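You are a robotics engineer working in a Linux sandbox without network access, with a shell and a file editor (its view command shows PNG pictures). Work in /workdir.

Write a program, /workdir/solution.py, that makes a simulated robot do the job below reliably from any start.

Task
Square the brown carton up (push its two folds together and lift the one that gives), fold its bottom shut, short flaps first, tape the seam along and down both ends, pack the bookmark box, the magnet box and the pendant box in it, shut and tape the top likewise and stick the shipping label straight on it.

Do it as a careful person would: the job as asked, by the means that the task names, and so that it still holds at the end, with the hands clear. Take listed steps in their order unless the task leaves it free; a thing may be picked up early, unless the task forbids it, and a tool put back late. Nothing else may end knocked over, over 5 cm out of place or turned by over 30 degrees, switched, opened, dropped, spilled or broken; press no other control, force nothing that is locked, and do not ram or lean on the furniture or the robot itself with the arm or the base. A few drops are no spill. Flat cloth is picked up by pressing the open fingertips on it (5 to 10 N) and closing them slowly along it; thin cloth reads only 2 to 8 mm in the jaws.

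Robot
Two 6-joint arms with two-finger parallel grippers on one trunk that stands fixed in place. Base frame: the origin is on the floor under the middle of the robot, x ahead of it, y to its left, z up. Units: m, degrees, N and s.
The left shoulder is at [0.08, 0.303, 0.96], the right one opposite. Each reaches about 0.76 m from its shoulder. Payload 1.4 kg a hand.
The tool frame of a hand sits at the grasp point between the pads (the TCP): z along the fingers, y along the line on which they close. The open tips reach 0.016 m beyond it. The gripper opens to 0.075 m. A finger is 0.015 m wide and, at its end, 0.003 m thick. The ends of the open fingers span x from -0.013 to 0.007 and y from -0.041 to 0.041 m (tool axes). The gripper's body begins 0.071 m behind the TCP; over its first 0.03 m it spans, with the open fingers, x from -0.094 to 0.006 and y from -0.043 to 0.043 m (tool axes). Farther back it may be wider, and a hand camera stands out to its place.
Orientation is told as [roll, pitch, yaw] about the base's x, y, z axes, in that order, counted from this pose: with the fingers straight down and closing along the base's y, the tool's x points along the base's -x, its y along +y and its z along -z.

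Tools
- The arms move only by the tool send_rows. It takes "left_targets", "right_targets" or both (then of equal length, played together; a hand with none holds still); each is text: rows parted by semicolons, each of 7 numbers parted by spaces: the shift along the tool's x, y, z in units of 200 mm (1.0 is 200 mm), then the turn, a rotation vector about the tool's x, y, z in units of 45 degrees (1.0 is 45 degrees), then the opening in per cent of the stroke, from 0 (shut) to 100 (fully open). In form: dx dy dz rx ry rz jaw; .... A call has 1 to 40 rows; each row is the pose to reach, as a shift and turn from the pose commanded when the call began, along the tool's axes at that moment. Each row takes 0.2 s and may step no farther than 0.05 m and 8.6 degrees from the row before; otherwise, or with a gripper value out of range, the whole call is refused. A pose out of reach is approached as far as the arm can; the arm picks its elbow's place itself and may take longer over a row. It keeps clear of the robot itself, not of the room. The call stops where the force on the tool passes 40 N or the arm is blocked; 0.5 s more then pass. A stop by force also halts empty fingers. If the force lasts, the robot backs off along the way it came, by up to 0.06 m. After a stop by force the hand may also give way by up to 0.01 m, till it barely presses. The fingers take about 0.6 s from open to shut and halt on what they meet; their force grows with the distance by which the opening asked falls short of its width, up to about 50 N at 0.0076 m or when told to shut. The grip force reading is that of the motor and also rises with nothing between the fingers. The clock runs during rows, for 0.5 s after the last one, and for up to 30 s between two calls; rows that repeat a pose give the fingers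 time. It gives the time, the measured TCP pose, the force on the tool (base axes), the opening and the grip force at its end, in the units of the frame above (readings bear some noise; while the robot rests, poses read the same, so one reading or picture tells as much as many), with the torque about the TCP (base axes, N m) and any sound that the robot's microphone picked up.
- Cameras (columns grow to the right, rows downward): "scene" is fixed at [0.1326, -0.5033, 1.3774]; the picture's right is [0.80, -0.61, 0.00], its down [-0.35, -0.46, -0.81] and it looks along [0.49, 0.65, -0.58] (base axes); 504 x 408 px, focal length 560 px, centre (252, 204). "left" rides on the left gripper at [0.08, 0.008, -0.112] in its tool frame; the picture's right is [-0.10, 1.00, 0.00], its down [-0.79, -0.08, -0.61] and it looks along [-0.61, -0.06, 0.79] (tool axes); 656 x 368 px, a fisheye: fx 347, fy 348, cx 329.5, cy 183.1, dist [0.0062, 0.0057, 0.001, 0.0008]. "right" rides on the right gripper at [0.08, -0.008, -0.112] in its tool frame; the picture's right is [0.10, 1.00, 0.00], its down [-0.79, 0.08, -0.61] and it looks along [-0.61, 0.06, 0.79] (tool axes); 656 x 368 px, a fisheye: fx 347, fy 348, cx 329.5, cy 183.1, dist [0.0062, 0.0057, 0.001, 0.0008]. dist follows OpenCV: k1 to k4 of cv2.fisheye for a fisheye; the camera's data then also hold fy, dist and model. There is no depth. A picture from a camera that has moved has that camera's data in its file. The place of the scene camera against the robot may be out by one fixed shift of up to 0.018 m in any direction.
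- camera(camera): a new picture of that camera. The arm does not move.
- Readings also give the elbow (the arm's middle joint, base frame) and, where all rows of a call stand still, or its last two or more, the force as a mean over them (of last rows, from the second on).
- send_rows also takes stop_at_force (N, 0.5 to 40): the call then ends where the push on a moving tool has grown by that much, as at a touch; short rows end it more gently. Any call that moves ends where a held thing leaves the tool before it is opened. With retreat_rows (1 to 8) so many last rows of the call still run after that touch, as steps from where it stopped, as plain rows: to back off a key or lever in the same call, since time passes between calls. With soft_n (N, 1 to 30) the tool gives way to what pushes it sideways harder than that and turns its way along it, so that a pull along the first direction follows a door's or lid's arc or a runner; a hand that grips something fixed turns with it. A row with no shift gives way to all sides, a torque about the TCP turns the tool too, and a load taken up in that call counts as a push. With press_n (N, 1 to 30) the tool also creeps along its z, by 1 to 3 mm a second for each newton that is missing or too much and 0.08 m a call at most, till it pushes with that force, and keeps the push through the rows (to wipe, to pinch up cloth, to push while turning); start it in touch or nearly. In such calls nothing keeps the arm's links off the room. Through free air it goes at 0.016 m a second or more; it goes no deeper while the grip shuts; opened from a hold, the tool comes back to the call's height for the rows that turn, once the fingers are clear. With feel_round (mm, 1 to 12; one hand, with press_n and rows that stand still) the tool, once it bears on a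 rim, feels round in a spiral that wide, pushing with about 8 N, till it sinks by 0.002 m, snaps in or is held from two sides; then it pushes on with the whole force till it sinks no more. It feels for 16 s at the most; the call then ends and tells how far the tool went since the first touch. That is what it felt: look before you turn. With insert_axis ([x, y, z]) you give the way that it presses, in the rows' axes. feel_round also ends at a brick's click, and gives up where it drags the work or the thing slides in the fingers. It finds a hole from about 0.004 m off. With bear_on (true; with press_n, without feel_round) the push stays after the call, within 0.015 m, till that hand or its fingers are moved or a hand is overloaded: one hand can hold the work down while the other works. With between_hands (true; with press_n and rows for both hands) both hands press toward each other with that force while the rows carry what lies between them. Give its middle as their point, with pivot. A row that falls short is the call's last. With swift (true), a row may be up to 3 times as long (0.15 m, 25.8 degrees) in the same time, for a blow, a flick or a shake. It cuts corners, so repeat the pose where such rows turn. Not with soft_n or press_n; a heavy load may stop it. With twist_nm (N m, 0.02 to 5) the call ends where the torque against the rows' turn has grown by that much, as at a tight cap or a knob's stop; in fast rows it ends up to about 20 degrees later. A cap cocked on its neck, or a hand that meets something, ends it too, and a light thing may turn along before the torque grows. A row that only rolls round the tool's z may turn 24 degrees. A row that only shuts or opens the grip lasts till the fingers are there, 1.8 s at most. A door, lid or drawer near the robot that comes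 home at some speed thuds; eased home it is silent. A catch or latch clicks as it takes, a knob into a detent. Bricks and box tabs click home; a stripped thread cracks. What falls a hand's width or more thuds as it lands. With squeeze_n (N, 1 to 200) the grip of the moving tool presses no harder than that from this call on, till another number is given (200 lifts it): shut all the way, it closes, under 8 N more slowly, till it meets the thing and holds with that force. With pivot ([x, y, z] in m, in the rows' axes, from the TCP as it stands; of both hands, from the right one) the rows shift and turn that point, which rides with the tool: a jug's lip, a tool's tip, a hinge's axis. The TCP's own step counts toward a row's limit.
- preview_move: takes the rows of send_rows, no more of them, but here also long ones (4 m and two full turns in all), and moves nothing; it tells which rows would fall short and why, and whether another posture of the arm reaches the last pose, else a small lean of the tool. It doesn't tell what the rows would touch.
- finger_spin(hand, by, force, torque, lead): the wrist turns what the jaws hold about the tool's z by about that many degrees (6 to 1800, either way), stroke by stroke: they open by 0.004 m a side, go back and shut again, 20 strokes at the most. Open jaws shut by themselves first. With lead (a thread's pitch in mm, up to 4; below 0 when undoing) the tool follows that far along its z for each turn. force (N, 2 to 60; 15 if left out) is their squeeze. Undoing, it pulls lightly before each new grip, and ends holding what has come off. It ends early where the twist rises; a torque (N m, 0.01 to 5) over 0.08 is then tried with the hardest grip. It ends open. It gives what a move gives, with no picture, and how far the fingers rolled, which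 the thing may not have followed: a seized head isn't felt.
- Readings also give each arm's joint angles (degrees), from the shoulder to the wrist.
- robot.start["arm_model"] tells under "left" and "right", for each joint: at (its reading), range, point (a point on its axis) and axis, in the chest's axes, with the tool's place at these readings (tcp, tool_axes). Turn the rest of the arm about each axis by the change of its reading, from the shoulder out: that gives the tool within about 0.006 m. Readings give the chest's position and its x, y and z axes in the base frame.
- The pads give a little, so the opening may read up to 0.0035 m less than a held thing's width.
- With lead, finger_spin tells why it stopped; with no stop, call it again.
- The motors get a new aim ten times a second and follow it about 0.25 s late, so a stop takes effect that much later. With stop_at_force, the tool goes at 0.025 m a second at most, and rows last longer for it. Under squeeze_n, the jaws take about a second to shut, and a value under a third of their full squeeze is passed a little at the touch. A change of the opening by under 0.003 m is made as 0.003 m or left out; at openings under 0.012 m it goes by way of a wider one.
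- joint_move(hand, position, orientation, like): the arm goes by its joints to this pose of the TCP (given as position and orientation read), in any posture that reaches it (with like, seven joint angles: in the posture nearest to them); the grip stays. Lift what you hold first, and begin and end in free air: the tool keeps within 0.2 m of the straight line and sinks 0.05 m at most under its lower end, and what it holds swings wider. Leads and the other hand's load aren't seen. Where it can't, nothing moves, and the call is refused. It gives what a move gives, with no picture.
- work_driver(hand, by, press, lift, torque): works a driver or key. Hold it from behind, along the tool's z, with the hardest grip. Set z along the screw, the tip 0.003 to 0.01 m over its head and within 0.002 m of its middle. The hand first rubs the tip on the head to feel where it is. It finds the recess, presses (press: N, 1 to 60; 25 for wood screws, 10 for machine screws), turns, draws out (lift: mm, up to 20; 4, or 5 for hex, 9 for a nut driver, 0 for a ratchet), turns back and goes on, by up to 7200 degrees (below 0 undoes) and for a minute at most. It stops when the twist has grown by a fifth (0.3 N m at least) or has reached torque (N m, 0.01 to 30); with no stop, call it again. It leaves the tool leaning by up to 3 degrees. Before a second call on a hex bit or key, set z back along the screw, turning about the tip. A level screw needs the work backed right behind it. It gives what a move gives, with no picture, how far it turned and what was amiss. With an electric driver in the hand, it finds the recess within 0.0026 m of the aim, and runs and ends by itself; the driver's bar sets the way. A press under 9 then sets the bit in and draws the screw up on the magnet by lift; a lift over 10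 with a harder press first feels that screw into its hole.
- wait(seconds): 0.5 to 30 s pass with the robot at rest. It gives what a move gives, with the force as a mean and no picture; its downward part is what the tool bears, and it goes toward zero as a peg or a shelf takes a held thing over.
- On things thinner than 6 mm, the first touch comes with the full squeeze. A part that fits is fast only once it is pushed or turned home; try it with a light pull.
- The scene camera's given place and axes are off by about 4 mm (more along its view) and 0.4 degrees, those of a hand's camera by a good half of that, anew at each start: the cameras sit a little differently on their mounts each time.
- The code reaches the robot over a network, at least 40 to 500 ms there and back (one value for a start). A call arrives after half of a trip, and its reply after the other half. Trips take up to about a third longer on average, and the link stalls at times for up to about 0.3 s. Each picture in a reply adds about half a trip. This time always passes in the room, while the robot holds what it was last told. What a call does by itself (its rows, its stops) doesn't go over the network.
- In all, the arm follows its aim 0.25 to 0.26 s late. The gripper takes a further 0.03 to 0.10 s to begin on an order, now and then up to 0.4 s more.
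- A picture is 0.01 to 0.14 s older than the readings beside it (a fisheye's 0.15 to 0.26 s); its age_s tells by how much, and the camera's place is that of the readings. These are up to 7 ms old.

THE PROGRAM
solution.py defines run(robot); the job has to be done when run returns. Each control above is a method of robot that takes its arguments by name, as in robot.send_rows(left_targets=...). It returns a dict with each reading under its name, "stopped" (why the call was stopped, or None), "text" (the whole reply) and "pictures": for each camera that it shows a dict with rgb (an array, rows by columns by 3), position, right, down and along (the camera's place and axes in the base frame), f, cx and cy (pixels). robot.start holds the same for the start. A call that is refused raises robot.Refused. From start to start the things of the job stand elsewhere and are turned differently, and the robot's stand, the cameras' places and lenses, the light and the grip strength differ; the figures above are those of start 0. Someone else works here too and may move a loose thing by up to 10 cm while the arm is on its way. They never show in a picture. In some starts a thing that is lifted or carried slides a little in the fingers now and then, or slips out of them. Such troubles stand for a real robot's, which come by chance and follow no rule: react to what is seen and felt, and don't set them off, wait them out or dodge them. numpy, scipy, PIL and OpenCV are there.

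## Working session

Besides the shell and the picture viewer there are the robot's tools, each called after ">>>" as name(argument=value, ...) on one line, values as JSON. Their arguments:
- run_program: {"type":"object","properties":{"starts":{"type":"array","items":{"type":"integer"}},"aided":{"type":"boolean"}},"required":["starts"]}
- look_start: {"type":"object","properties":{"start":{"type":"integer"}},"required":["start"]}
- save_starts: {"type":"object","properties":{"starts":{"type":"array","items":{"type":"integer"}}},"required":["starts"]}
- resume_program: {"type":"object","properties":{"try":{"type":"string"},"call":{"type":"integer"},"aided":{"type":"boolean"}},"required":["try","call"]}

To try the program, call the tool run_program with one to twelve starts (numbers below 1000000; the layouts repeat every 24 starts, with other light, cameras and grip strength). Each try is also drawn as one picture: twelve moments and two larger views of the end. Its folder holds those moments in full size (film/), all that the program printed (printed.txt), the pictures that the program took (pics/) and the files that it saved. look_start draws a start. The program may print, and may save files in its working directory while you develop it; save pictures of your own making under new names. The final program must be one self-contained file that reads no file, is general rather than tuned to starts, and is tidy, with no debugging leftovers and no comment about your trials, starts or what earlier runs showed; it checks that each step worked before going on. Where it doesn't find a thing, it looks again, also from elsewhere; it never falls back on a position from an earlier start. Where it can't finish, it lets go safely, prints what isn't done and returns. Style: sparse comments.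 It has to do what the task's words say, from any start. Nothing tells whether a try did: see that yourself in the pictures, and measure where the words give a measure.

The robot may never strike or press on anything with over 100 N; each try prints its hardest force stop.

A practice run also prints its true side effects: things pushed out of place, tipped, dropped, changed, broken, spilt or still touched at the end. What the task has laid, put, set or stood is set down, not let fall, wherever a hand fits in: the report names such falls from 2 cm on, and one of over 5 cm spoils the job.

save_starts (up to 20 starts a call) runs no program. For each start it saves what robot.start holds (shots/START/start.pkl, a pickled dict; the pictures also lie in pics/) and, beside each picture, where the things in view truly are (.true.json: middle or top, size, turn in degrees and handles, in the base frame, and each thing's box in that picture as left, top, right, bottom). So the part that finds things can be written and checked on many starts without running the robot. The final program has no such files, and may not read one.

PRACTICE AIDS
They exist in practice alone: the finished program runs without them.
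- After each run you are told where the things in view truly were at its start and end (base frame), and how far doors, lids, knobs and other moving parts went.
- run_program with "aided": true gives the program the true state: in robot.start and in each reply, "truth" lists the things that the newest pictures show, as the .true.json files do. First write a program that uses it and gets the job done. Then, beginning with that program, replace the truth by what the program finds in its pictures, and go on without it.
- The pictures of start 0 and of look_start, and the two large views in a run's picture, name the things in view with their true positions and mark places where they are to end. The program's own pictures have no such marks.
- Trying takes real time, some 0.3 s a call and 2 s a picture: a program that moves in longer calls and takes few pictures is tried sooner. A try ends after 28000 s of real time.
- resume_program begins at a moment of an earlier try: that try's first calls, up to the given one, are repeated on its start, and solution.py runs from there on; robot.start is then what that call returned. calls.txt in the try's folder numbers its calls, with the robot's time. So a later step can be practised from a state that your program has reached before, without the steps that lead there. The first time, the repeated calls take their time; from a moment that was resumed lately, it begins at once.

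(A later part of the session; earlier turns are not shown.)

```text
truly, at the start (base frame, m): bookmark box middle [0.525, 0.204, 0.751], turned 79.0 degrees; brown carton inside top [0.465, -0.039, 0.818], turned -111.0 degrees; magnet box middle [0.408, 0.182, 0.755], turned 73.0 degrees; pendant box middle [0.696, -0.126, 0.757], turned -119.0 degrees; shipping label middle [0.657, 0.132, 0.815], turned -103.0 degrees; brown carton left bottom flap middle [0.44, 0.009, 0.748], turned to 0.0 degrees (shut 90.0, open 0.0); brown carton front bottom flap middle [0.423, -0.023, 0.742], turned to 0.0 degrees (shut 90.0, open 0.0); brown carton back bottom flap middle [0.369, -0.162, 0.751], turned to 0.0 degrees (shut 90.0, open 0.0); brown carton right bottom flap middle [0.36, -0.196, 0.744], turned to -0.0 degrees (shut 90.0, open 0.0); brown carton left wall middle [0.519, -0.022, 0.748], turned to 2.0 degrees (shut 90.0, open 0.0); brown carton back wall middle [0.451, -0.195, 0.751], turned to 178.0 degrees (shut 90.0, open 0.0); brown carton right wall middle [0.439, -0.227, 0.744], turned to 2.0 degrees (shut 90.0, open 0.0); brown carton left top flap middle [0.598, -0.053, 0.748], turned to 0.0 degrees (shut 90.0, open 0.0); brown carton back top flap middle [0.534, -0.227, 0.751], turned to 0.0 degrees (shut 90.0, open 0.0); label feeder middle [0.682, 0.126, 0.777], turned -103.0 degrees; brown carton front top flap middle [0.589, -0.087, 0.742], turned to 0.0 degrees (shut 90.0, open 0.0)
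truly, at the end (base frame, m): brown carton middle [0.545, -0.147, 0.792], turned -93.0 degrees; shipping label middle [0.441, -0.151, 0.845], turned 177.0 degrees; brown carton right top flap middle [0.464, -0.218, 0.839], turned to 90.0 degrees (shut 90.0, open 0.0); brown carton back top flap middle [0.43, -0.144, 0.843], turned to 90.3 degrees (shut 90.0, open 0.0); brown carton right wall middle [0.463, -0.256, 0.792], turned to 88.9 degrees (shut 90.0, open 0.0); brown carton front top flap middle [0.507, -0.145, 0.843], turned to 90.2 degrees (shut 90.0, open 0.0); brown carton back wall middle [0.392, -0.142, 0.792], turned to 91.1 degrees (shut 90.0, open 0.0); brown carton left top flap middle [0.473, -0.07, 0.834], turned to 97.4 degrees (shut 90.0, open 0.0); brown carton left wall middle [0.474, -0.033, 0.792], turned to 88.9 degrees (shut 90.0, open 0.0); red tape gun middle [0.599, -0.427, 0.769], turned 1.0 degrees; label feeder middle [0.682, 0.126, 0.777], turned -103.0 degrees
truly, parts that move: brown carton left bottom flap turns from 90 (shut) to 0 (open) degrees: 0 at the start, 0 to 156.9 on the way, 89.7 at the end; brown carton front bottom flap turns from 90 (shut) to 0 (open) degrees: 0 at the start, 0 to 90.5 on the way, 90 at the end; brown carton back bottom flap turns from 90 (shut) to 0 (open) degrees: 0 at the start, 0 to 90.4 on the way, 90 at the end; brown carton right bottom flap turns from 90 (shut) to 0 (open) degrees: -0 at the start, -0 to 146.7 on the way, 89.7 at the end; brown carton left wall turns from 90 (shut) to 0 (open) degrees: 2 at the start, 2 to 135 on the way, 88.9 at the end; brown carton back wall turns from 90 (shut) to 0 (open) degrees: 178 at the start, 45 to 178 on the way, 91.1 at the end; brown carton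 right wall turns from 90 (shut) to 0 (open) degrees: 2 at the start, 2 to 92.6 on the way, 88.9 at the end; brown carton left top flap turns from 90 (shut) to 0 (open) degrees: 0 at the start, 0 to 159.9 on the way, 97.4 at the end

start 137: the program ran to its end; ended at 1247 s after 580 calls; force stops 0; side effects: none; picture: runs/128_start137/film.png
truly, at the start (base frame, m): bookmark box middle [0.521, 0.255, 0.751], turned 140.0 degrees; brown carton inside top [0.466, -0.11, 0.818], turned -125.0 degrees; magnet box middle [0.355, 0.126, 0.755], turned 80.0 degrees; pendant box middle [0.461, 0.125, 0.757], turned 95.0 degrees; shipping label middle [0.611, 0.096, 0.815], turned -97.0 degrees; brown carton back bottom flap middle [0.344, -0.207, 0.751], turned to 0.0 degrees (shut 90.0, open 0.0); brown carton right bottom flap middle [0.327, -0.238, 0.744], turned to -0.0 degrees (shut 90.0, open 0.0); brown carton front bottom flap middle [0.43, -0.085, 0.742], turned to 0.0 degrees (shut 90.0, open 0.0); brown carton left bottom flap middle [0.453, -0.059, 0.748], turned to 0.0 degrees (shut 90.0, open 0.0); brown carton back wall middle [0.416, -0.259, 0.751], turned to 178.0 degrees (shut 90.0, open 0.0); brown carton right wall middle [0.396, -0.288, 0.744], turned to 2.0 degrees (shut 90.0, open 0.0); brown carton left wall middle [0.523, -0.107, 0.748], turned to 2.0 degrees (shut 90.0, open 0.0); label feeder middle [0.637, 0.092, 0.777], turned -97.0 degrees; brown carton back top flap middle [0.489, -0.31, 0.751], turned to 0.0 degrees (shut 90.0, open 0.0); brown carton right top flap middle [0.465, -0.336, 0.744], turned to -0.0 degrees (shut 90.0, open 0.0); brown carton front top flap middle [0.575, -0.187, 0.742], turned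 to 0.0 degrees (shut 90.0, open 0.0)
truly, at the end (base frame, m): brown carton middle [0.506, -0.128, 0.792], turned -92.0 degrees; shipping label middle [0.402, -0.13, 0.845], turned 179.0 degrees; brown carton right top flap middle [0.425, -0.202, 0.839], turned to 90.0 degrees (shut 90.0, open 0.0); brown carton back top flap middle [0.391, -0.13, 0.843], turned to 90.3 degrees (shut 90.0, open 0.0); brown carton right wall middle [0.425, -0.24, 0.792], turned to 87.6 degrees (shut 90.0, open 0.0); brown carton front top flap middle [0.468, -0.126, 0.843], turned to 90.2 degrees (shut 90.0, open 0.0); brown carton back wall middle [0.352, -0.129, 0.792], turned to 92.4 degrees (shut 90.0, open 0.0); brown carton left top flap middle [0.433, -0.054, 0.835], turned to 95.5 degrees (shut 90.0, open 0.0); brown carton left wall middle [0.433, -0.016, 0.792], turned to 87.6 degrees (shut 90.0, open 0.0); red tape gun middle [0.548, -0.477, 0.769], turned 5.0 degrees; label feeder middle [0.636, 0.092, 0.777], turned -97.0 degrees
truly, parts that move: brown carton back bottom flap turns from 90 (shut) to 0 (open) degrees: 0 at the start, 0 to 90.3 on the way, 90 at the end; brown carton right bottom flap turns from 90 (shut) to 0 (open) degrees: -0 at the start, -0 to 150.3 on the way, 89.7 at the end; brown carton front bottom flap turns from 90 (shut) to 0 (open) degrees: 0 at the start, 0 to 90.4 on the way, 90 at the end; brown carton left bottom flap turns from 90 (shut) to 0 (open) degrees: 0 at the start, 0 to 153.2 on the way, 89.7 at the end; brown carton back wall turns from 90 (shut) to 0 (open) degrees: 178 at the start, 45 to 178 on the way, 92.4 at the end; brown carton right wall turns from 90 (shut) to 0 (open) degrees: 2 at the start, 2 to 135 on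 the way, 87.6 at the end; brown carton left wall turns from 90 (shut) to 0 (open) degrees: 2 at the start, 2 to 135 on the way, 87.6 at the end; brown carton back top flap turns from 90 (shut) to 0 (open) degrees: 0 at the start, -0.9 to 90.3 on the way, 90.3 at the end

start 138: the program ran to its end; ended at 1248 s after 508 calls; force stops 0; side effects: none; picture: runs/128_start138/film.png
truly, at the start (base frame, m): brown carton middle [0.446, -0.099, 0.742], turned -74.0 degrees; bookmark box middle [0.443, 0.173, 0.751], turned 105.0 degrees; brown carton inside top [0.404, -0.111, 0.818], turned -74.0 degrees; magnet box middle [0.319, 0.195, 0.755], turned -89.0 degrees; pendant box middle [0.604, 0.066, 0.757], turned -29.0 degrees; shipping label middle [0.591, 0.194, 0.815], turned -93.0 degrees; brown carton left bottom flap middle [0.355, -0.089, 0.748], turned to 0.0 degrees (shut 90.0, open 0.0); brown carton front bottom flap middle [0.361, -0.124, 0.742], turned to 0.0 degrees (shut 90.0, open 0.0); brown carton left wall middle [0.437, -0.065, 0.748], turned to 2.0 degrees (shut 90.0, open 0.0); brown carton back bottom flap middle [0.403, -0.267, 0.751], turned to 0.0 degrees (shut 90.0, open 0.0); brown carton left top flap middle [0.518, -0.041, 0.748], turned to 0.0 degrees (shut 90.0, open 0.0); brown carton back wall middle [0.489, -0.242, 0.751], turned to 178.0 degrees (shut 90.0, open 0.0); brown carton front top flap middle [0.532, -0.074, 0.742], turned to 0.0 degrees (shut 90.0, open 0.0); brown carton right bottom flap middle [0.417, -0.3, 0.744], turned to -0.0 degrees (shut 90.0, open 0.0); brown carton right wall middle [0.498, -0.276, 0.744], turned to 2.0 degrees (shut 90.0, open 0.0); brown carton back top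 flap middle [0.574, -0.218, 0.751], turned to 0.0 degrees (shut 90.0, open 0.0)
truly, at the end (base frame, m): brown carton middle [0.508, -0.126, 0.792], turned -94.0 degrees; shipping label middle [0.403, -0.125, 0.845], turned 177.0 degrees; brown carton right top flap middle [0.425, -0.198, 0.839], turned to 90.0 degrees (shut 90.0, open 0.0); brown carton back top flap middle [0.393, -0.124, 0.843], turned to 90.3 degrees (shut 90.0, open 0.0); brown carton right wall middle [0.424, -0.236, 0.792], turned to 87.6 degrees (shut 90.0, open 0.0); brown carton front top flap middle [0.47, -0.124, 0.843], turned to 90.1 degrees (shut 90.0, open 0.0); brown carton back wall middle [0.355, -0.122, 0.792], turned to 92.4 degrees (shut 90.0, open 0.0); brown carton left top flap middle [0.438, -0.05, 0.835], turned to 95.9 degrees (shut 90.0, open 0.0); red tape gun middle [0.484, -0.488, 0.769], turned 19.0 degrees; label feeder middle [0.617, 0.193, 0.777], turned -93.0 degrees; brown carton left wall middle [0.439, -0.013, 0.792], turned to 87.6 degrees (shut 90.0, open 0.0)
truly, parts that move: brown carton left bottom flap turns from 90 (shut) to 0 (open) degrees: 0 at the start, 0 to 158.1 on the way, 89.7 at the end; brown carton front bottom flap turns from 90 (shut) to 0 (open) degrees: 0 at the start, 0 to 90.5 on the way, 90 at the end; brown carton left wall turns from 90 (shut) to 0 (open) degrees: 2 at the start, 2 to 135 on the way, 87.6 at the end; brown carton back bottom flap turns from 90 (shut) to 0 (open) degrees: 0 at the start, 0 to 90.3 on the way, 90 at the end; brown carton left top flap turns from 90 (shut) to 0 (open) degrees: 0 at the start, 0 to 157.6 on the way, 95.9 at the end; brown carton back wall turns from 90 (shut) to 0 (open) degrees: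 178 at the start, 45 to 178 on the way, 92.4 at the end; brown carton front top flap turns from 90 (shut) to 0 (open) degrees: 0 at the start, -0.1 to 90.2 on the way, 90.1 at the end; brown carton right bottom flap turns from 90 (shut) to 0 (open) degrees: -0 at the start, -0.1 to 144.1 on the way, 89.7 at the end

start 139: the program ran to its end; ended at 1170 s after 563 calls; force stops 1, the hardest at 45 N; side effects: none; picture: runs/128_start139/film.png
truly, at the start (base frame, m): brown carton middle [0.435, -0.005, 0.742], turned -90.0 degrees; bookmark box middle [0.498, 0.222, 0.751], turned 97.0 degrees; brown carton inside top [0.39, -0.005, 0.818], turned -90.0 degrees; magnet box middle [0.325, 0.236, 0.755], turned -41.0 degrees; pendant box middle [0.606, 0.106, 0.757], turned 83.0 degrees; shipping label middle [0.585, 0.21, 0.815], turned -90.0 degrees; brown carton back bottom flap middle [0.346, -0.155, 0.751], turned to 0.0 degrees (shut 90.0, open 0.0); brown carton front bottom flap middle [0.346, -0.005, 0.742], turned to 0.0 degrees (shut 90.0, open 0.0); brown carton left bottom flap middle [0.35, 0.03, 0.748], turned to 0.0 degrees (shut 90.0, open 0.0); brown carton back wall middle [0.435, -0.155, 0.751], turned to 178.0 degrees (shut 90.0, open 0.0); brown carton left wall middle [0.435, 0.03, 0.748], turned to 2.0 degrees (shut 90.0, open 0.0); brown carton back top flap middle [0.524, -0.155, 0.751], turned to 0.0 degrees (shut 90.0, open 0.0); brown carton front top flap middle [0.524, -0.005, 0.742], turned to 0.0 degrees (shut 90.0, open 0.0); brown carton left top flap middle [0.52, 0.03, 0.748], turned to 0.0 degrees (shut 90.0, open 0.0); label feeder middle [0.611, 0.21, 0.777], turned -90.0 degrees; red tape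 gun middle [0.483, -0.416, 0.769], turned 2.0 degrees
truly, at the end (base frame, m): brown carton middle [0.484, -0.144, 0.792], turned -94.0 degrees; shipping label middle [0.379, -0.143, 0.845], turned 179.0 degrees; brown carton right top flap middle [0.402, -0.214, 0.839], turned to 90.0 degrees (shut 90.0, open 0.0); brown carton back top flap middle [0.369, -0.14, 0.843], turned to 90.3 degrees (shut 90.0, open 0.0); brown carton right wall middle [0.4, -0.252, 0.792], turned to 88.7 degrees (shut 90.0, open 0.0); brown carton front top flap middle [0.446, -0.142, 0.843], turned to 90.2 degrees (shut 90.0, open 0.0); brown carton back wall middle [0.331, -0.137, 0.792], turned to 91.3 degrees (shut 90.0, open 0.0); brown carton left top flap middle [0.413, -0.067, 0.836], turned to 94.2 degrees (shut 90.0, open 0.0); red tape gun middle [0.487, -0.415, 0.769], turned 2.0 degrees; brown carton left wall middle [0.415, -0.029, 0.792], turned to 88.7 degrees (shut 90.0, open 0.0); label feeder middle [0.611, 0.21, 0.777], turned -90.0 degrees
truly, parts that move: brown carton back bottom flap turns from 90 (shut) to 0 (open) degrees: 0 at the start, 0 to 90.3 on the way, 90 at the end; brown carton front bottom flap turns from 90 (shut) to 0 (open) degrees: 0 at the start, 0 to 90.4 on the way, 90 at the end; brown carton left bottom flap turns from 90 (shut) to 0 (open) degrees: 0 at the start, 0 to 152.8 on the way, 89.7 at the end; brown carton back wall turns from 90 (shut) to 0 (open) degrees: 178 at the start, 45 to 178 on the way, 91.3 at the end; brown carton left wall turns from 90 (shut) to 0 (open) degrees: 2 at the start, 2 to 135 on the way, 88.7 at the end; brown carton back top flap turns from 90 (shut) to 0 (open) degrees: 0 at the start, 0 to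 90.3 on the way, 90.3 at the end; brown carton front top flap turns from 90 (shut) to 0 (open) degrees: 0 at the start, 0 to 90.3 on the way, 90.2 at the end; brown carton left top flap turns from 90 (shut) to 0 (open) degrees: 0 at the start, 0 to 154.9 on the way, 94.2 at the end

start 140: the program ran to its end; ended at 1007 s after 492 calls; force stops 0; side effects: none; picture: runs/128_start140/film.png
truly, at the start (base frame, m): bookmark box middle [0.432, 0.315, 0.751], turned 77.0 degrees; brown carton inside top [0.44, -0.005, 0.818], turned -90.0 degrees; magnet box middle [0.4, 0.18, 0.755], turned -6.0 degrees; pendant box middle [0.544, 0.267, 0.757], turned -76.0 degrees; shipping label middle [0.635, 0.21, 0.815], turned -90.0 degrees; brown carton front bottom flap middle [0.396, -0.005, 0.742], turned to 0.0 degrees (shut 90.0, open 0.0); brown carton left bottom flap middle [0.4, 0.03, 0.748], turned to 0.0 degrees (shut 90.0, open 0.0); brown carton back bottom flap middle [0.396, -0.155, 0.751], turned to 0.0 degrees (shut 90.0, open 0.0); brown carton right bottom flap middle [0.4, -0.19, 0.744], turned to -0.0 degrees (shut 90.0, open 0.0); brown carton left wall middle [0.485, 0.03, 0.748], turned to 2.0 degrees (shut 90.0, open 0.0); brown carton back wall middle [0.485, -0.155, 0.751], turned to 178.0 degrees (shut 90.0, open 0.0); brown carton right wall middle [0.485, -0.19, 0.744], turned to 2.0 degrees (shut 90.0, open 0.0); brown carton left top flap middle [0.57, 0.03, 0.748], turned to 0.0 degrees (shut 90.0, open 0.0); brown carton front top flap middle [0.574, -0.005, 0.742], turned to 0.0 degrees (shut 90.0, open 0.0); brown carton back top flap middle [0.574, -0.155, 0.751], turned to 0.0 degrees (shut 90.0, open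 0.0); brown carton right top flap middle [0.57, -0.19, 0.744], turned to -0.0 degrees (shut 90.0, open 0.0)
truly, at the end (base frame, m): brown carton middle [0.542, -0.116, 0.792], turned -91.0 degrees; shipping label middle [0.44, -0.115, 0.846], turned 180.0 degrees; brown carton right top flap middle [0.462, -0.191, 0.839], turned to 90.0 degrees (shut 90.0, open 0.0); brown carton back top flap middle [0.426, -0.12, 0.843], turned to 90.3 degrees (shut 90.0, open 0.0); brown carton right wall middle [0.463, -0.23, 0.792], turned to 87.6 degrees (shut 90.0, open 0.0); brown carton front top flap middle [0.504, -0.115, 0.843], turned to 90.2 degrees (shut 90.0, open 0.0); brown carton back wall middle [0.388, -0.12, 0.792], turned to 92.4 degrees (shut 90.0, open 0.0); brown carton left top flap middle [0.467, -0.044, 0.836], turned to 94.3 degrees (shut 90.0, open 0.0); red tape gun middle [0.535, -0.416, 0.769], turned 3.0 degrees; brown carton left wall middle [0.466, -0.006, 0.792], turned to 87.6 degrees (shut 90.0, open 0.0); label feeder middle [0.661, 0.21, 0.777], turned -90.0 degrees
truly, parts that move: brown carton front bottom flap turns from 90 (shut) to 0 (open) degrees: 0 at the start, 0 to 90.4 on the way, 90.3 at the end; brown carton left bottom flap turns from 90 (shut) to 0 (open) degrees: 0 at the start, 0 to 152.5 on the way, 89.7 at the end; brown carton back bottom flap turns from 90 (shut) to 0 (open) degrees: 0 at the start, 0 to 90.3 on the way, 90 at the end; brown carton right bottom flap turns from 90 (shut) to 0 (open) degrees: -0 at the start, -0 to 143.9 on the way, 89.7 at the end; brown carton left wall turns from 90 (shut) to 0 (open) degrees: 2 at the start, 2 to 135 on the way, 87.6 at the end; brown carton back wall turns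 from 90 (shut) to 0 (open) degrees: 178 at the start, 45 to 178 on the way, 92.4 at the end; brown carton right wall turns from 90 (shut) to 0 (open) degrees: 2 at the start, 2 to 92.6 on the way, 87.6 at the end; brown carton left top flap turns from 90 (shut) to 0 (open) degrees: 0 at the start, 0 to 155 on the way, 94.3 at the end

start 141: the program ran to its end; ended at 1073 s after 509 calls; force stops 0; side effects: none; picture: runs/128_start141/film.png
truly, at the start (base frame, m): bookmark box middle [0.429, 0.165, 0.751], turned -74.0 degrees; brown carton inside top [0.369, -0.06, 0.818], turned -115.0 degrees; magnet box middle [0.31, 0.154, 0.755], turned -19.0 degrees; pendant box middle [0.591, -0.165, 0.757], turned 159.0 degrees; shipping label middle [0.534, 0.174, 0.815], turned -78.0 degrees; brown carton back wall middle [0.345, -0.215, 0.751], turned to 178.0 degrees (shut 90.0, open 0.0); brown carton right wall middle [0.33, -0.247, 0.744], turned to 2.0 degrees (shut 90.0, open 0.0); brown carton back bottom flap middle [0.265, -0.177, 0.751], turned to 0.0 degrees (shut 90.0, open 0.0); brown carton back top flap middle [0.426, -0.253, 0.751], turned to 0.0 degrees (shut 90.0, open 0.0); brown carton right bottom flap middle [0.254, -0.21, 0.744], turned to -0.0 degrees (shut 90.0, open 0.0); brown carton right top flap middle [0.407, -0.283, 0.744], turned to -0.0 degrees (shut 90.0, open 0.0); brown carton left bottom flap middle [0.348, -0.011, 0.748], turned to 0.0 degrees (shut 90.0, open 0.0); brown carton front bottom flap middle [0.329, -0.041, 0.742], turned to 0.0 degrees (shut 90.0, open 0.0); brown carton left wall middle [0.425, -0.048, 0.748], turned to 2.0 degrees (shut 90.0, open 0.0); brown carton front top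 flap middle [0.49, -0.118, 0.742], turned to 0.0 degrees (shut 90.0, open 0.0); brown carton left top flap middle [0.502, -0.084, 0.748], turned to 0.0 degrees (shut 90.0, open 0.0)
truly, at the end (base frame, m): brown carton middle [0.509, -0.128, 0.792], turned -91.0 degrees; shipping label middle [0.407, -0.133, 0.845], turned 180.0 degrees; brown carton right top flap middle [0.429, -0.203, 0.839], turned to 90.0 degrees (shut 90.0, open 0.0); brown carton back top flap middle [0.394, -0.131, 0.843], turned to 90.3 degrees (shut 90.0, open 0.0); brown carton right wall middle [0.43, -0.241, 0.792], turned to 87.7 degrees (shut 90.0, open 0.0); brown carton front top flap middle [0.471, -0.127, 0.843], turned to 90.2 degrees (shut 90.0, open 0.0); brown carton back wall middle [0.355, -0.13, 0.792], turned to 92.3 degrees (shut 90.0, open 0.0); brown carton left top flap middle [0.435, -0.055, 0.835], turned to 96.4 degrees (shut 90.0, open 0.0); label feeder middle [0.56, 0.18, 0.777], turned -78.0 degrees; brown carton left wall middle [0.435, -0.017, 0.792], turned to 87.7 degrees (shut 90.0, open 0.0); red tape gun middle [0.479, -0.561, 0.769], turned 1.0 degrees
truly, parts that move: brown carton back wall turns from 90 (shut) to 0 (open) degrees: 178 at the start, 45 to 178 on the way, 92.3 at the end; brown carton right wall turns from 90 (shut) to 0 (open) degrees: 2 at the start, 2 to 135 on the way, 87.7 at the end; brown carton back bottom flap turns from 90 (shut) to 0 (open) degrees: 0 at the start, 0 to 90.3 on the way, 90 at the end; brown carton back top flap turns from 90 (shut) to 0 (open) degrees: 0 at the start, -0.5 to 90.3 on the way, 90.3 at the end; brown carton right bottom flap turns from 90 (shut) to 0 (open) degrees: -0 at the start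, -0 to 147.6 on the way, 89.7 at the end; brown carton right top flap turns from 90 (shut) to 0 (open) degrees: -0 at the start, -0 to 143.7 on the way, 90 at the end; brown carton left bottom flap turns from 90 (shut) to 0 (open) degrees: 0 at the start, 0 to 156.4 on the way, 89.7 at the end; brown carton front bottom flap turns from 90 (shut) to 0 (open) degrees: 0 at the start, 0 to 90.5 on the way, 90 at the end

start 142: the program ran to its end; ended at 1477 s after 695 calls; force stops 0; side effects: none; picture: runs/128_start142/film.png
truly, at the start (base frame, m): brown carton middle [0.375, -0.382, 0.742], turned -135.0 degrees; bookmark box middle [0.544, -0.112, 0.751], turned 131.0 degrees; brown carton inside top [0.343, -0.35, 0.818], turned -135.0 degrees; magnet box middle [0.453, -0.155, 0.755], turned 74.0 degrees; pendant box middle [0.489, -0.544, 0.757], turned -113.0 degrees; shipping label middle [0.633, -0.336, 0.815], turned -135.0 degrees; brown carton right bottom flap middle [0.184, -0.453, 0.744], turned to -0.0 degrees (shut 90.0, open 0.0); brown carton right wall middle [0.244, -0.513, 0.744], turned to 2.0 degrees (shut 90.0, open 0.0); brown carton back bottom flap middle [0.206, -0.425, 0.751], turned to 0.0 degrees (shut 90.0, open 0.0); brown carton back wall middle [0.269, -0.488, 0.751], turned to 178.0 degrees (shut 90.0, open 0.0); brown carton back top flap middle [0.332, -0.551, 0.751], turned to 0.0 degrees (shut 90.0, open 0.0); red tape gun middle [0.119, -0.707, 0.769], turned -43.0 degrees; brown carton front bottom flap middle [0.312, -0.319, 0.742], turned to 0.0 degrees (shut 90.0, open 0.0); brown carton left bottom flap middle [0.34, -0.297, 0.748], turned to 0.0 degrees (shut 90.0, open 0.0); brown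 carton left wall middle [0.4, -0.357, 0.748], turned to 2.0 degrees (shut 90.0, open 0.0); brown carton front top flap middle [0.438, -0.445, 0.742], turned to 0.0 degrees (shut 90.0, open 0.0)
truly, at the end (base frame, m): brown carton middle [0.435, -0.361, 0.792], turned -89.0 degrees; shipping label middle [0.332, -0.357, 0.845], turned -178.0 degrees; brown carton right top flap middle [0.358, -0.439, 0.839], turned to 90.0 degrees (shut 90.0, open 0.0); brown carton back top flap middle [0.319, -0.369, 0.843], turned to 90.3 degrees (shut 90.0, open 0.0); brown carton right wall middle [0.36, -0.478, 0.792], turned to 87.6 degrees (shut 90.0, open 0.0); brown carton front top flap middle [0.396, -0.362, 0.843], turned to 90.2 degrees (shut 90.0, open 0.0); brown carton back wall middle [0.281, -0.37, 0.792], turned to 92.4 degrees (shut 90.0, open 0.0); brown carton left top flap middle [0.358, -0.292, 0.839], turned to 90.6 degrees (shut 90.0, open 0.0); brown carton left wall middle [0.355, -0.254, 0.792], turned to 87.6 degrees (shut 90.0, open 0.0); red tape gun middle [0.126, -0.711, 0.769], turned -41.0 degrees; leaflet middle [0.572, -0.727, 0.873], turned -135.0 degrees
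truly, parts that move: brown carton right bottom flap turns from 90 (shut) to 0 (open) degrees: -0 at the start, -0 to 149.8 on the way, 89.8 at the end; brown carton right wall turns from 90 (shut) to 0 (open) degrees: 2 at the start, 2 to 92.5 on the way, 87.6 at the end; brown carton back bottom flap turns from 90 (shut) to 0 (open) degrees: 0 at the start, 0 to 90.4 on the way, 90 at the end; brown carton back wall turns from 90 (shut) to 0 (open) degrees: 178 at the start, 45 to 178 on the way, 92.4 at the end; brown carton back top flap turns from 90 (shut) to 0 (open) degrees: 0 at the start, -0.7 to 90.3 on the way, 90.3 at the end; brown carton front bottom flap turns from 90 (shut) to 0 (open) degrees: 0 at the start, 0 to 90.4 on the way, 90 at the end; brown carton left bottom flap turns from 90 (shut) to 0 (open) degrees: 0 at the start, 0 to 152.4 on the way, 89.7 at the end; brown carton left wall turns from 90 (shut) to 0 (open) degrees: 2 at the start, 2 to 135 on the way, 87.6 at the end

start 143: the program ran to its end; ended at 1224 s after 575 calls; force stops 0; side effects: none; picture: runs/128_start143/film.png
truly, at the start (base frame, m): brown carton middle [0.471, -0.139, 0.742], turned -85.0 degrees; bookmark box middle [0.508, 0.138, 0.751], turned 102.0 degrees; brown carton inside top [0.426, -0.142, 0.818], turned -85.0 degrees; magnet box middle [0.399, 0.131, 0.755], turned -82.0 degrees; pendant box middle [0.64, -0.086, 0.757], turned 145.0 degrees; shipping label middle [0.681, 0.124, 0.815], turned -113.0 degrees; brown carton left bottom flap middle [0.383, -0.111, 0.748], turned to 0.0 degrees (shut 90.0, open 0.0); brown carton front bottom flap middle [0.382, -0.146, 0.742], turned to 0.0 degrees (shut 90.0,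 open 0.0); brown carton left wall middle [0.468, -0.104, 0.748], turned to 2.0 degrees (shut 90.0, open 0.0); brown carton back bottom flap middle [0.395, -0.296, 0.751], turned to 0.0 degrees (shut 90.0, open 0.0); brown carton right bottom flap middle [0.402, -0.33, 0.744], turned to -0.0 degrees (shut 90.0, open 0.0); brown carton back wall middle [0.484, -0.288, 0.751], turned to 178.0 degrees (shut 90.0, open 0.0); brown carton left top flap middle [0.553, -0.096, 0.748], turned to 0.0 degrees (shut 90.0, open 0.0); brown carton front top flap middle [0.559, -0.131, 0.742], turned to 0.0 degrees (shut 90.0, open 0.0); brown carton right wall middle [0.487, -0.323, 0.744], turned to 2.0 degrees (shut 90.0, open 0.0); brown carton back top flap middle [0.572, -0.28, 0.751], turned to 0.0 degrees (shut 90.0, open 0.0)
truly, at the end (base frame, m): brown carton middle [0.523, -0.124, 0.792], turned -90.0 degrees; shipping label middle [0.415, -0.13, 0.845], turned -179.0 degrees; brown carton right top flap middle [0.444, -0.201, 0.839], turned to 90.0 degrees (shut 90.0, open 0.0); brown carton back top flap middle [0.408, -0.13, 0.843], turned to 90.3 degrees (shut 90.0, open 0.0); brown carton right wall middle [0.446, -0.239, 0.792], turned to 87.6 degrees (shut 90.0, open 0.0); brown carton front top flap middle [0.485, -0.124, 0.843], turned to 89.9 degrees (shut 90.0, open 0.0); brown carton back wall middle [0.369, -0.13, 0.792], turned to 92.4 degrees (shut 90.0, open 0.0); brown carton left top flap middle [0.448, -0.053, 0.837], turned to 92.6 degrees (shut 90.0, open 0.0); brown carton left wall middle [0.447, -0.015, 0.792], turned to 87.6 degrees (shut 90.0, open 0.0); red tape gun middle [0.555, -0.563, 0.769], turned -3.0 degrees; label feeder middle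 [0.705, 0.114, 0.777], turned -113.0 degrees
truly, parts that move: brown carton left bottom flap turns from 90 (shut) to 0 (open) degrees: 0 at the start, 0 to 150.6 on the way, 89.7 at the end; brown carton front bottom flap turns from 90 (shut) to 0 (open) degrees: 0 at the start, 0 to 90.4 on the way, 90 at the end; brown carton left wall turns from 90 (shut) to 0 (open) degrees: 2 at the start, 2 to 135 on the way, 87.6 at the end; brown carton back bottom flap turns from 90 (shut) to 0 (open) degrees: 0 at the start, 0 to 90.2 on the way, 90 at the end; brown carton right bottom flap turns from 90 (shut) to 0 (open) degrees: -0 at the start, -0 to 148.1 on the way, 89.7 at the end; brown carton back wall turns from 90 (shut) to 0 (open) degrees: 178 at the start, 45 to 178 on the way, 92.4 at the end; brown carton left top flap turns from 90 (shut) to 0 (open) degrees: 0 at the start, 0 to 152.4 on the way, 92.6 at the end; brown carton front top flap turns from 90 (shut) to 0 (open) degrees: 0 at the start, 0 to 90 on the way, 89.9 at the end

start 144: the program ran to its end; ended at 1096 s after 523 calls; force stops 0; side effects: none; picture: runs/128_start144/film.png
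truly, at the start (base frame, m): brown carton middle [0.449, 0.169, 0.742], turned -68.0 degrees; bookmark box middle [0.506, 0.342, 0.751], turned -5.0 degrees; brown carton inside top [0.408, 0.152, 0.818], turned -68.0 degrees; magnet box middle [0.456, 0.446, 0.755], turned 106.0 degrees; pendant box middle [0.677, 0.143, 0.757], turned -54.0 degrees; shipping label middle [0.638, 0.317, 0.815], turned -88.0 degrees; brown carton back bottom flap middle [0.424, -0.004, 0.751], turned to 0.0 degrees (shut 90.0, open 0.0); brown carton front bottom flap middle [0.367, 0.135, 0.742], turned to 0.0 degrees (shut 90.0, open 0.0); brown carton left bottom flap middle [0.357, 0.169, 0.748], turned to 0.0 degrees (shut 90.0, open 0.0); brown carton right bottom flap middle [0.441, -0.035, 0.744], turned to -0.0 degrees (shut 90.0, open 0.0); brown carton left wall middle [0.436, 0.201, 0.748], turned to 2.0 degrees (shut 90.0, open 0.0); brown carton back wall middle [0.506, 0.03, 0.751], turned to 178.0 degrees (shut 90.0, open 0.0); brown carton left top flap middle [0.514, 0.234, 0.748], turned to 0.0 degrees (shut 90.0, open 0.0); brown carton right wall middle [0.52, -0.003, 0.744], turned to 2.0 degrees (shut 90.0, open 0.0); brown carton front top flap middle [0.531, 0.203, 0.742], turned to 0.0 degrees (shut 90.0, open 0.0); brown carton back top flap middle [0.588, 0.064, 0.751], turned to 0.0 degrees (shut 90.0, open 0.0)
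truly, at the end (base frame, m): brown carton middle [0.538, -0.122, 0.792], turned -92.0 degrees; shipping label middle [0.432, -0.131, 0.845], turned 180.0 degrees; brown carton right top flap middle [0.458, -0.196, 0.839], turned to 90.0 degrees (shut 90.0, open 0.0); brown carton back top flap middle [0.423, -0.124, 0.843], turned to 90.3 degrees (shut 90.0, open 0.0); brown carton right wall middle [0.458, -0.235, 0.792], turned to 87.9 degrees (shut 90.0, open 0.0); brown carton front top flap middle [0.5, -0.121, 0.843], turned to 90.2 degrees (shut 90.0, open 0.0); brown carton back wall middle [0.384, -0.123, 0.792], turned to 92.1 degrees (shut 90.0, open 0.0); brown carton left top flap middle [0.464, -0.049, 0.834], turned to 97.9 degrees (shut 90.0, open 0.0); brown carton left wall middle [0.464, -0.011, 0.792], turned to 87.9 degrees (shut 90.0, open 0.0); label feeder middle [0.664, 0.318, 0.777], turned -88.0 degrees; red tape gun middle [0.639, -0.361, 0.769], turned 4.0 degrees
truly, parts that move: brown carton back bottom flap turns from 90 (shut) to 0 (open) degrees: 0 at the start, 0 to 90.3 on the way, 90 at the end; brown carton front bottom flap turns from 90 (shut) to 0 (open) degrees: 0 at the start, 0 to 90.5 on the way, 90 at the end; brown carton left bottom flap turns from 90 (shut) to 0 (open) degrees: 0 at the start, 0 to 157.8 on the way, 89.7 at the end; brown carton right bottom flap turns from 90 (shut) to 0 (open) degrees: -0 at the start, -0 to 146.4 on the way, 89.7 at the end; brown carton left wall turns from 90 (shut) to 0 (open) degrees: 2 at the start, 2 to 135 on the way, 87.9 at the end; brown carton back wall turns from 90 (shut) to 0 (open) degrees: 178 at the start, 45 to 178 on the way, 92.1 at the end; brown carton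 left top flap turns from 90 (shut) to 0 (open) degrees: 0 at the start, 0 to 160.9 on the way, 97.9 at the end; brown carton right wall turns from 90 (shut) to 0 (open) degrees: 2 at the start, 2 to 135 on the way, 87.9 at the end
```

```bash
cd /workdir; for d in runs/128_*; do echo "$d: $(cat $d/printed.txt | head -3)"; done; cat ends.py bottoms.py mont.py; python3 bottoms.py 128; grep -il "thud\|left the tool" runs/128_*/calls.txt; head -c 600 runs/128_start139/calls.txt; python3 ends.py 128 133 134 135 136 137 138
```

```text
runs/128_start133: 
runs/128_start134: 
runs/128_start135: 
runs/128_start136: 
runs/128_start137: 
runs/128_start138: 
runs/128_start139: 
runs/128_start140: 
runs/128_start141: 
runs/128_start142: 
runs/128_start143: 
runs/128_start144: 
# ends.py RUN : montage of the last views (packed inside, left end, right end, label) per start
import sys,glob,os,json,cv2,numpy as np
rows=[]
for d in sorted(glob.glob(f'/workdir/runs/{sys.argv[1]}_*')):
    if len(sys.argv)>2 and d.split('start')[1] not in sys.argv[2:]: continue
    fs=sorted(glob.glob(d+'/pics/*.png'),key=lambda f:int(os.path.basename(f).split('_')[0]))
    J={f:json.load(open(f[:-4]+'.json')) for f in fs}
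    R=[f for f in fs if f.endswith('right.png')]; Lf=[f for f in fs if f.endswith('left.png')]
    def pair():
        for i in range(len(fs)-1,0,-1):
            a,b=fs[i-1],fs[i]
            if a in Lf and b in R and int(os.path.basename(b).split('_')[0])-int(os.path.basename(a).split('_')[0])<6: return a,b
    inside=[f for f in R if J[f]['position'][2]>1.06 and np.hypot(J[f]['position'][0]-0.44,J[f]['position'][1]+0.135)<0.125 and int(os.path.basename(f).split('_')[0])>300]
    def yellow(f):
        h=cv2.cvtColor(cv2.imread(f),cv2.COLOR_BGR2HSV); return ((h[...,0]>130)&(h[...,0]<165)&(h[...,1]>90)).sum()>150
    inside=[f for f in inside if yellow(f)] or [R[0]]
    ims=[cv2.resize(cv2.imread(f),None,fx=0.6,fy=0.6,interpolation=cv2.INTER_AREA) for f in (inside[-1],*pair(),R[-1])]
    row=np.hstack(ims); cv2.putText(row,d.split('start')[1],(3,16),0,0.55,(0,255,255),2); rows.append(row)
cv2.imwrite('/workdir/v/m.png',np.vstack(rows))
# the pairs of seam pictures taken while the carton stands bottom up
import sys,glob,os,json,cv2,numpy as np
num=lambda f:int(os.path.basename(f).split('_')[0])
for d in sorted(glob.glob(f'/workdir/runs/{sys.argv[1]}_*')):
    fs=sorted(glob.glob(d+'/pics/*.png'),key=num)
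    print(d[-3:],' '.join(f"{num(f)}{f.split('_')[-1][0]}" for f in fs if num(f)>130))
# mont.py RUN cols scale start:pic,pic ...
import sys,cv2,numpy as np
run,cols,sc=sys.argv[1],int(sys.argv[2]),float(sys.argv[3]); ims=[]
for a in sys.argv[4:]:
    s,ps=a.split(':')
    for p in ps.split(','):
        im=cv2.imread(f'/workdir/runs/{run}_start{s}/pics/{int(p[:-1]):03d}_'+{'l':'left','r':'right','s':'scene'}[p[-1]]+'.png')
        im=cv2.resize(im,(int(656*sc),int(368*sc)),interpolation=cv2.INTER_AREA); cv2.putText(im,s+' '+p,(3,14),0,0.5,(0,255,255),2); ims.append(im)
while len(ims)%cols: ims.append(ims[0]*0)
cv2.imwrite('/workdir/v/m.png',np.vstack([np.hstack(ims[i:i+cols]) for i in range(0,len(ims),cols)]))
133 165r 168l 180r 183l 186l 190r 224l 227l 230r 247l 250r 253r 261l 264l 299l 302r 313r 316l 319l 322r 333r 336l 343l 346r 351r 354r 361r 368r 371r 375l 388r 395r 402r 405r 409l 412l 415l 428r 435r 442r 445l 448r 479l 483r 486r 493l 525l 528r 531r 542r 546l 549l 552l 558l 570r
134 131r 134s 174r 177l 189r 192l 195l 198r 232l 235r 251l 255r 258r 265l 299l 302r 313r 316l 319l 322r 333r 336l 344l 347r 351r 355l 368r 375r 382r 385r 388r 395r 402r 405r 408r 416r 422r 425l 428r 460l 463r 466r 473l 505l 508r 511r 523r 526r 537r 541l 544l 547l 554l 566r
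135 139l 143r 151l 154r 159r 171r 174l 178r 181s 219r 222l 233r 237l 240l 243r 276l 279r 283r 290l 293l 327l 331r 334l 344r 348l 351l 354r 364r 368l 375l 378r 382r 385r 389r 392r 399r 406r 409r 413l 425r 433r 439r 442r 445r 453r 459r 462l 465r 497l 500r 503r 510l 543l 546r 549r 561r 565l 568l 571l 577l 590r
136 135l 138r 142s 180r 183l 195r 198l 201l 204r 237l 240r 243l 246r 249r 257l 292l 295r 306r 309l 312l 315r 326r 329l 337l 340r 344r 348l 351l 364r 371r 378r 381r 385l 398r 405r 412r 415r 418r 421r 424r 436r 443r 449r 453l 456r 487l 490r 494r 501l 532l 536r 539r 548r 551r 561r 564r 576r 580l 583l 586l 591l 604r
137 167r 170l 182r 185l 188l 191r 226l 229r 232r 240l 274l 277r 280r 291r 294l 297l 300r 311r 314l 322l 325r 329r 334l 346l 349l 362r 369r 376r 379r 383l 396r 403r 409r 413r 417l 429r 437r 443r 446l 449r 481l 484r 487r 494l 525r 528r 540r 543r 550l 581l 584r 588l 591r 594r 606r 610l 613l 616l 622l 634r
138 138l 141r 145s 189r 192l 203r 207l 210l 213r 248l 251l 254r 257r 265l 298l 301r 312r 315l 319l 322r 332r 336l 343l 346r 350r 355l 367r 375r 381r 384r 389l 401r 409r 415r 418r 421r 429r 435r 438l 441r 473l 476r 479r 487l 518l 522r 525r 536r 540l 543l 546l 552l 564r
139 133r 136s 177r 180l 192r 195l 198l 201r 235l 238r 241l 244r 260l 263r 266l 269r 272r 280l 313l 316r 327l 330r 341r 344l 347l 350r 361r 364l 371l 374r 379r 383l 386l 399r 406r 412r 416r 420l 432r 440r 446r 449r 452l 460l 463l 475r 483r 489r 492l 495r 527l 530r 533r 540l 572l 575r 578r 590r 594l 597l 600l 605l 618r
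140 149r 153l 164r 168l 171l 174r 208l 211r 214r 222l 256l 260r 263r 274r 277l 280l 283r 294r 297l 305l 308r 312r 316l 329r 337r 343r 346r 350l 363r 366r 374r 380r 383r 387l 400r 408r 414r 417l 420r 452l 455r 458r 466l 497l 501r 504r 515r 519l 522l 525l 531l 543r
141 132l 135r 140l 143r 147s 188r 191l 202r 206l 209l 212r 245l 248r 264l 267r 271r 278l 311l 315r 325r 329l 332l 335r 345r 349l 356l 359r 363r 368l 380r 388r 394r 397r 401r 408r 414r 418r 421r 428r 434r 438l 441r 471l 475r 478r 485l 517l 520r 523r 534r 538l 541l 544l 550l 563r
142 138r 152r 166l 169r 177l 180r 186l 189r 192s 195l 198r 242r 245l 256r 259l 262l 265r 298l 301r 304l 308r 318l 321r 325r 332l 373l 377r 380l 383r 386r 389l 392l 396r 404l 438l 441r 444r 455r 458l 461l 464r 474r 477l 485l 488r 492r 495r 503r 510r 513r 516r 523r 530r 533r 536r 543r 549r 553l 556r 566l 569r 600l 603r 606r 614l 646l 649r 660l 663r 666l 669r 672r 683r 686r 694r 705r 709l 712r 722l 725r 729r 732r 735r 740r 748r 754r
143 142r 146l 150l 154r 157s 196r 199l 210r 214l 217l 220r 254l 257r 260r 268l 271l 304l 308r 318r 322l 325l 328r 339r 342l 349l 352r 357r 361l 373l 386r 393r 399r 403r 407l 419r 427r 433r 436r 439r 451r 458r 465r 468l 471r 503l 506r 510r 517l 523r 526r 529r 541r 544r 551l 582l 586r 589r 600r 604l 607l 610l 616l 629r
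144 150r 154l 165r 169l 172l 175r 209l 212r 215l 218r 237l 240r 243r 251l 285l 289r 300r 303l 306l 309r 320r 323l 331l 334r 338r 342l 345l 348l 361r 369r 375r 378r 383l 395r 403r 409r 412r 417l 420l 432r 440r 446r 449l 452r 484l 487r 490r 497l 529l 532r 535r 547r 551l 554l 557l 562l 575r
1 2.2 s send_rows
2 3.4 s send_rows
3 4.5 s wait
4 4.6 s camera
5 5.8 s wait
6 5.9 s camera
7 8.6 s send_rows
8 9.7 s wait
9 9.8 s camera
10 12.9 s send_rows
11 14.0 s wait
12 14.2 s camera
13 15.8 s send_rows
14 16.9 s wait
15 17.1 s camera
16 19.4 s send_rows
17 20.5 s wait
18 20.6 s camera
19 27.1 s send_rows
20 28.3 s wait
21 28.4 s camera
22 30.2 s send_rows
23 31.3 s wait
24 31.4 s camera
25 32.8 s send_rows
26 33.9 s wait
27 34.1 s camera
28 35.9 s send_rows
29 37.0 s wait
30 37.1 s camera
31 38.5 s send_rows
32 39.6 s wait
33 39.7 s camera
34 44.0 s send_rows
35 46.1 s send_rows
36 47.
```

View /workdir/v/m.png

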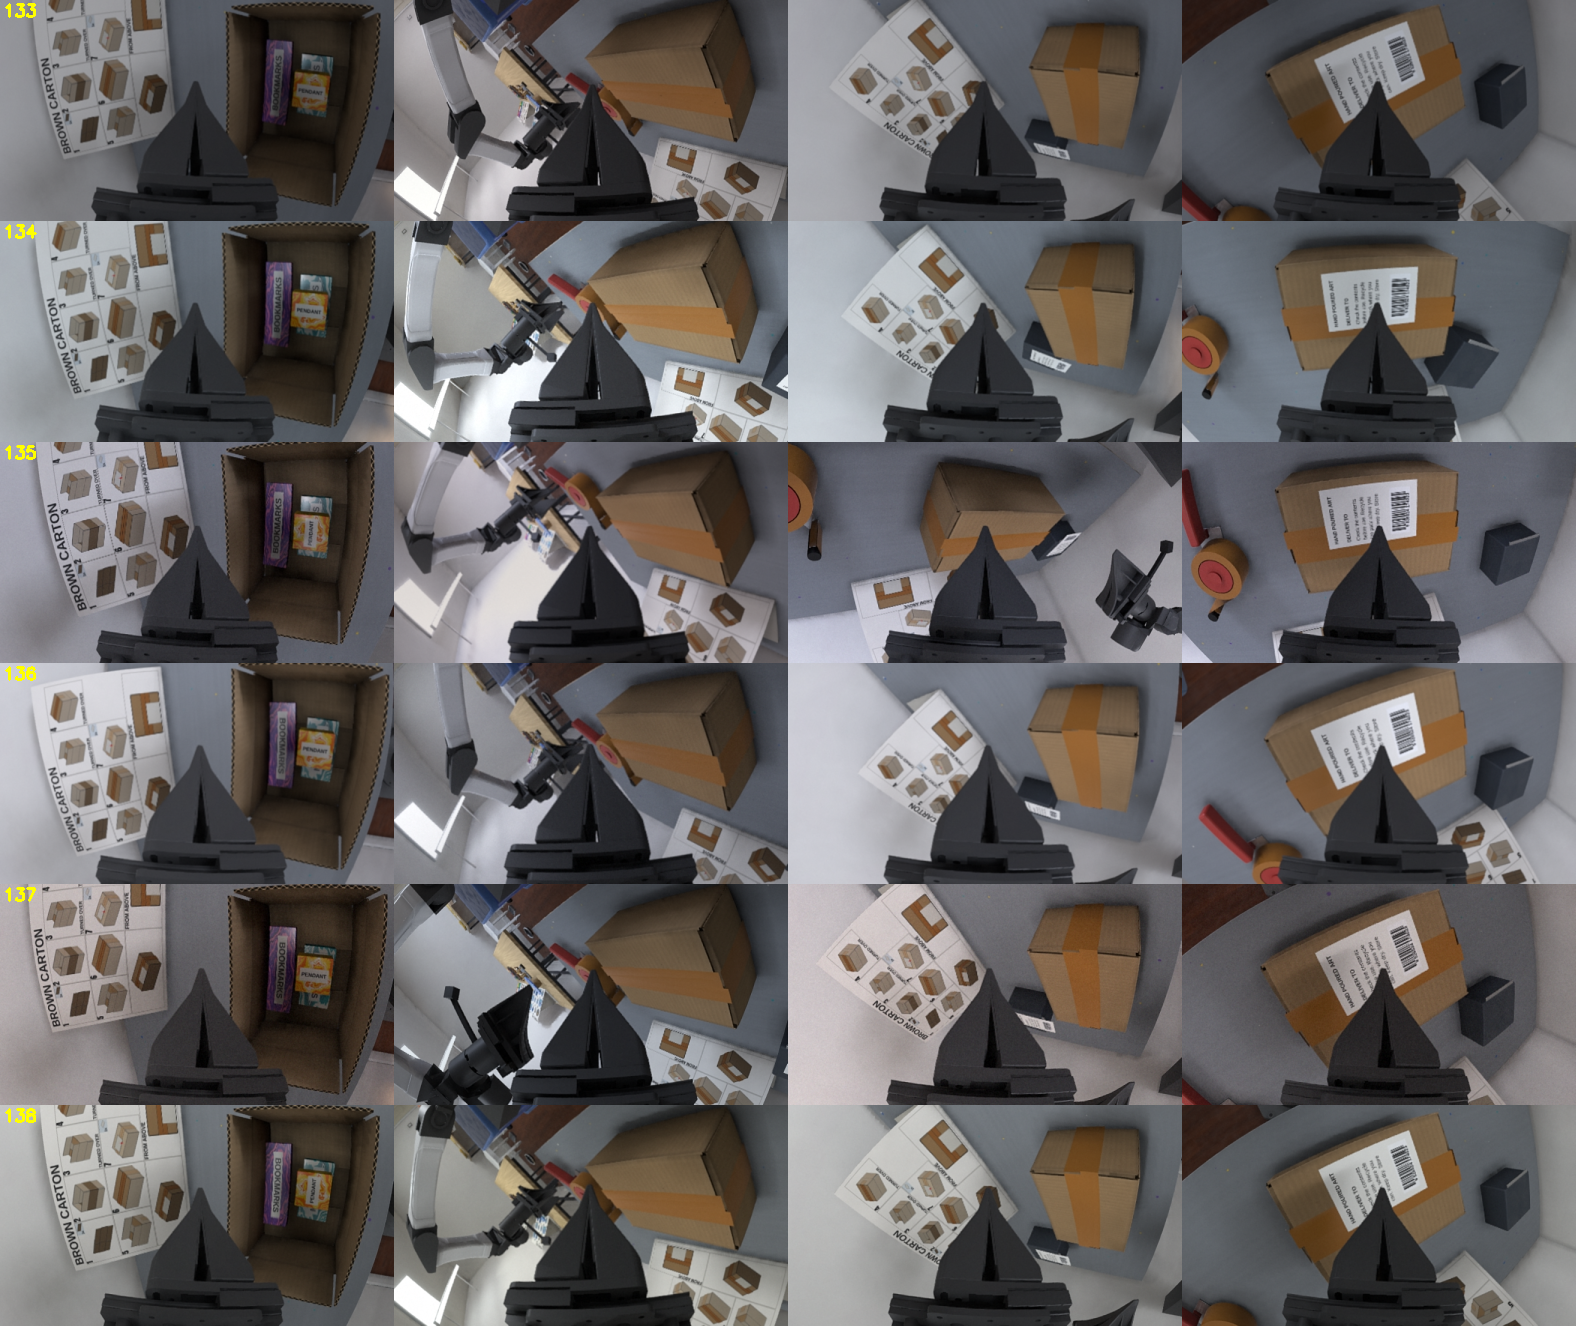

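```bash
cd /workdir && python3 ends.py 128 139 140 141 142 143 144 && cp v/m.png v/m2.png && python3 mont.py 128 4 0.55 133:299l,302r 134:299l,302r 135:327l,331r 136:292l,295r 137:274l,277r 138:298l,301r 139:327l,330r 140:256l,260r 141:311l,315r 142:438l,441r 143:304l,308r 144:285l,289r && cp v/m.png v/m3.png
```

```text
(no output)
```

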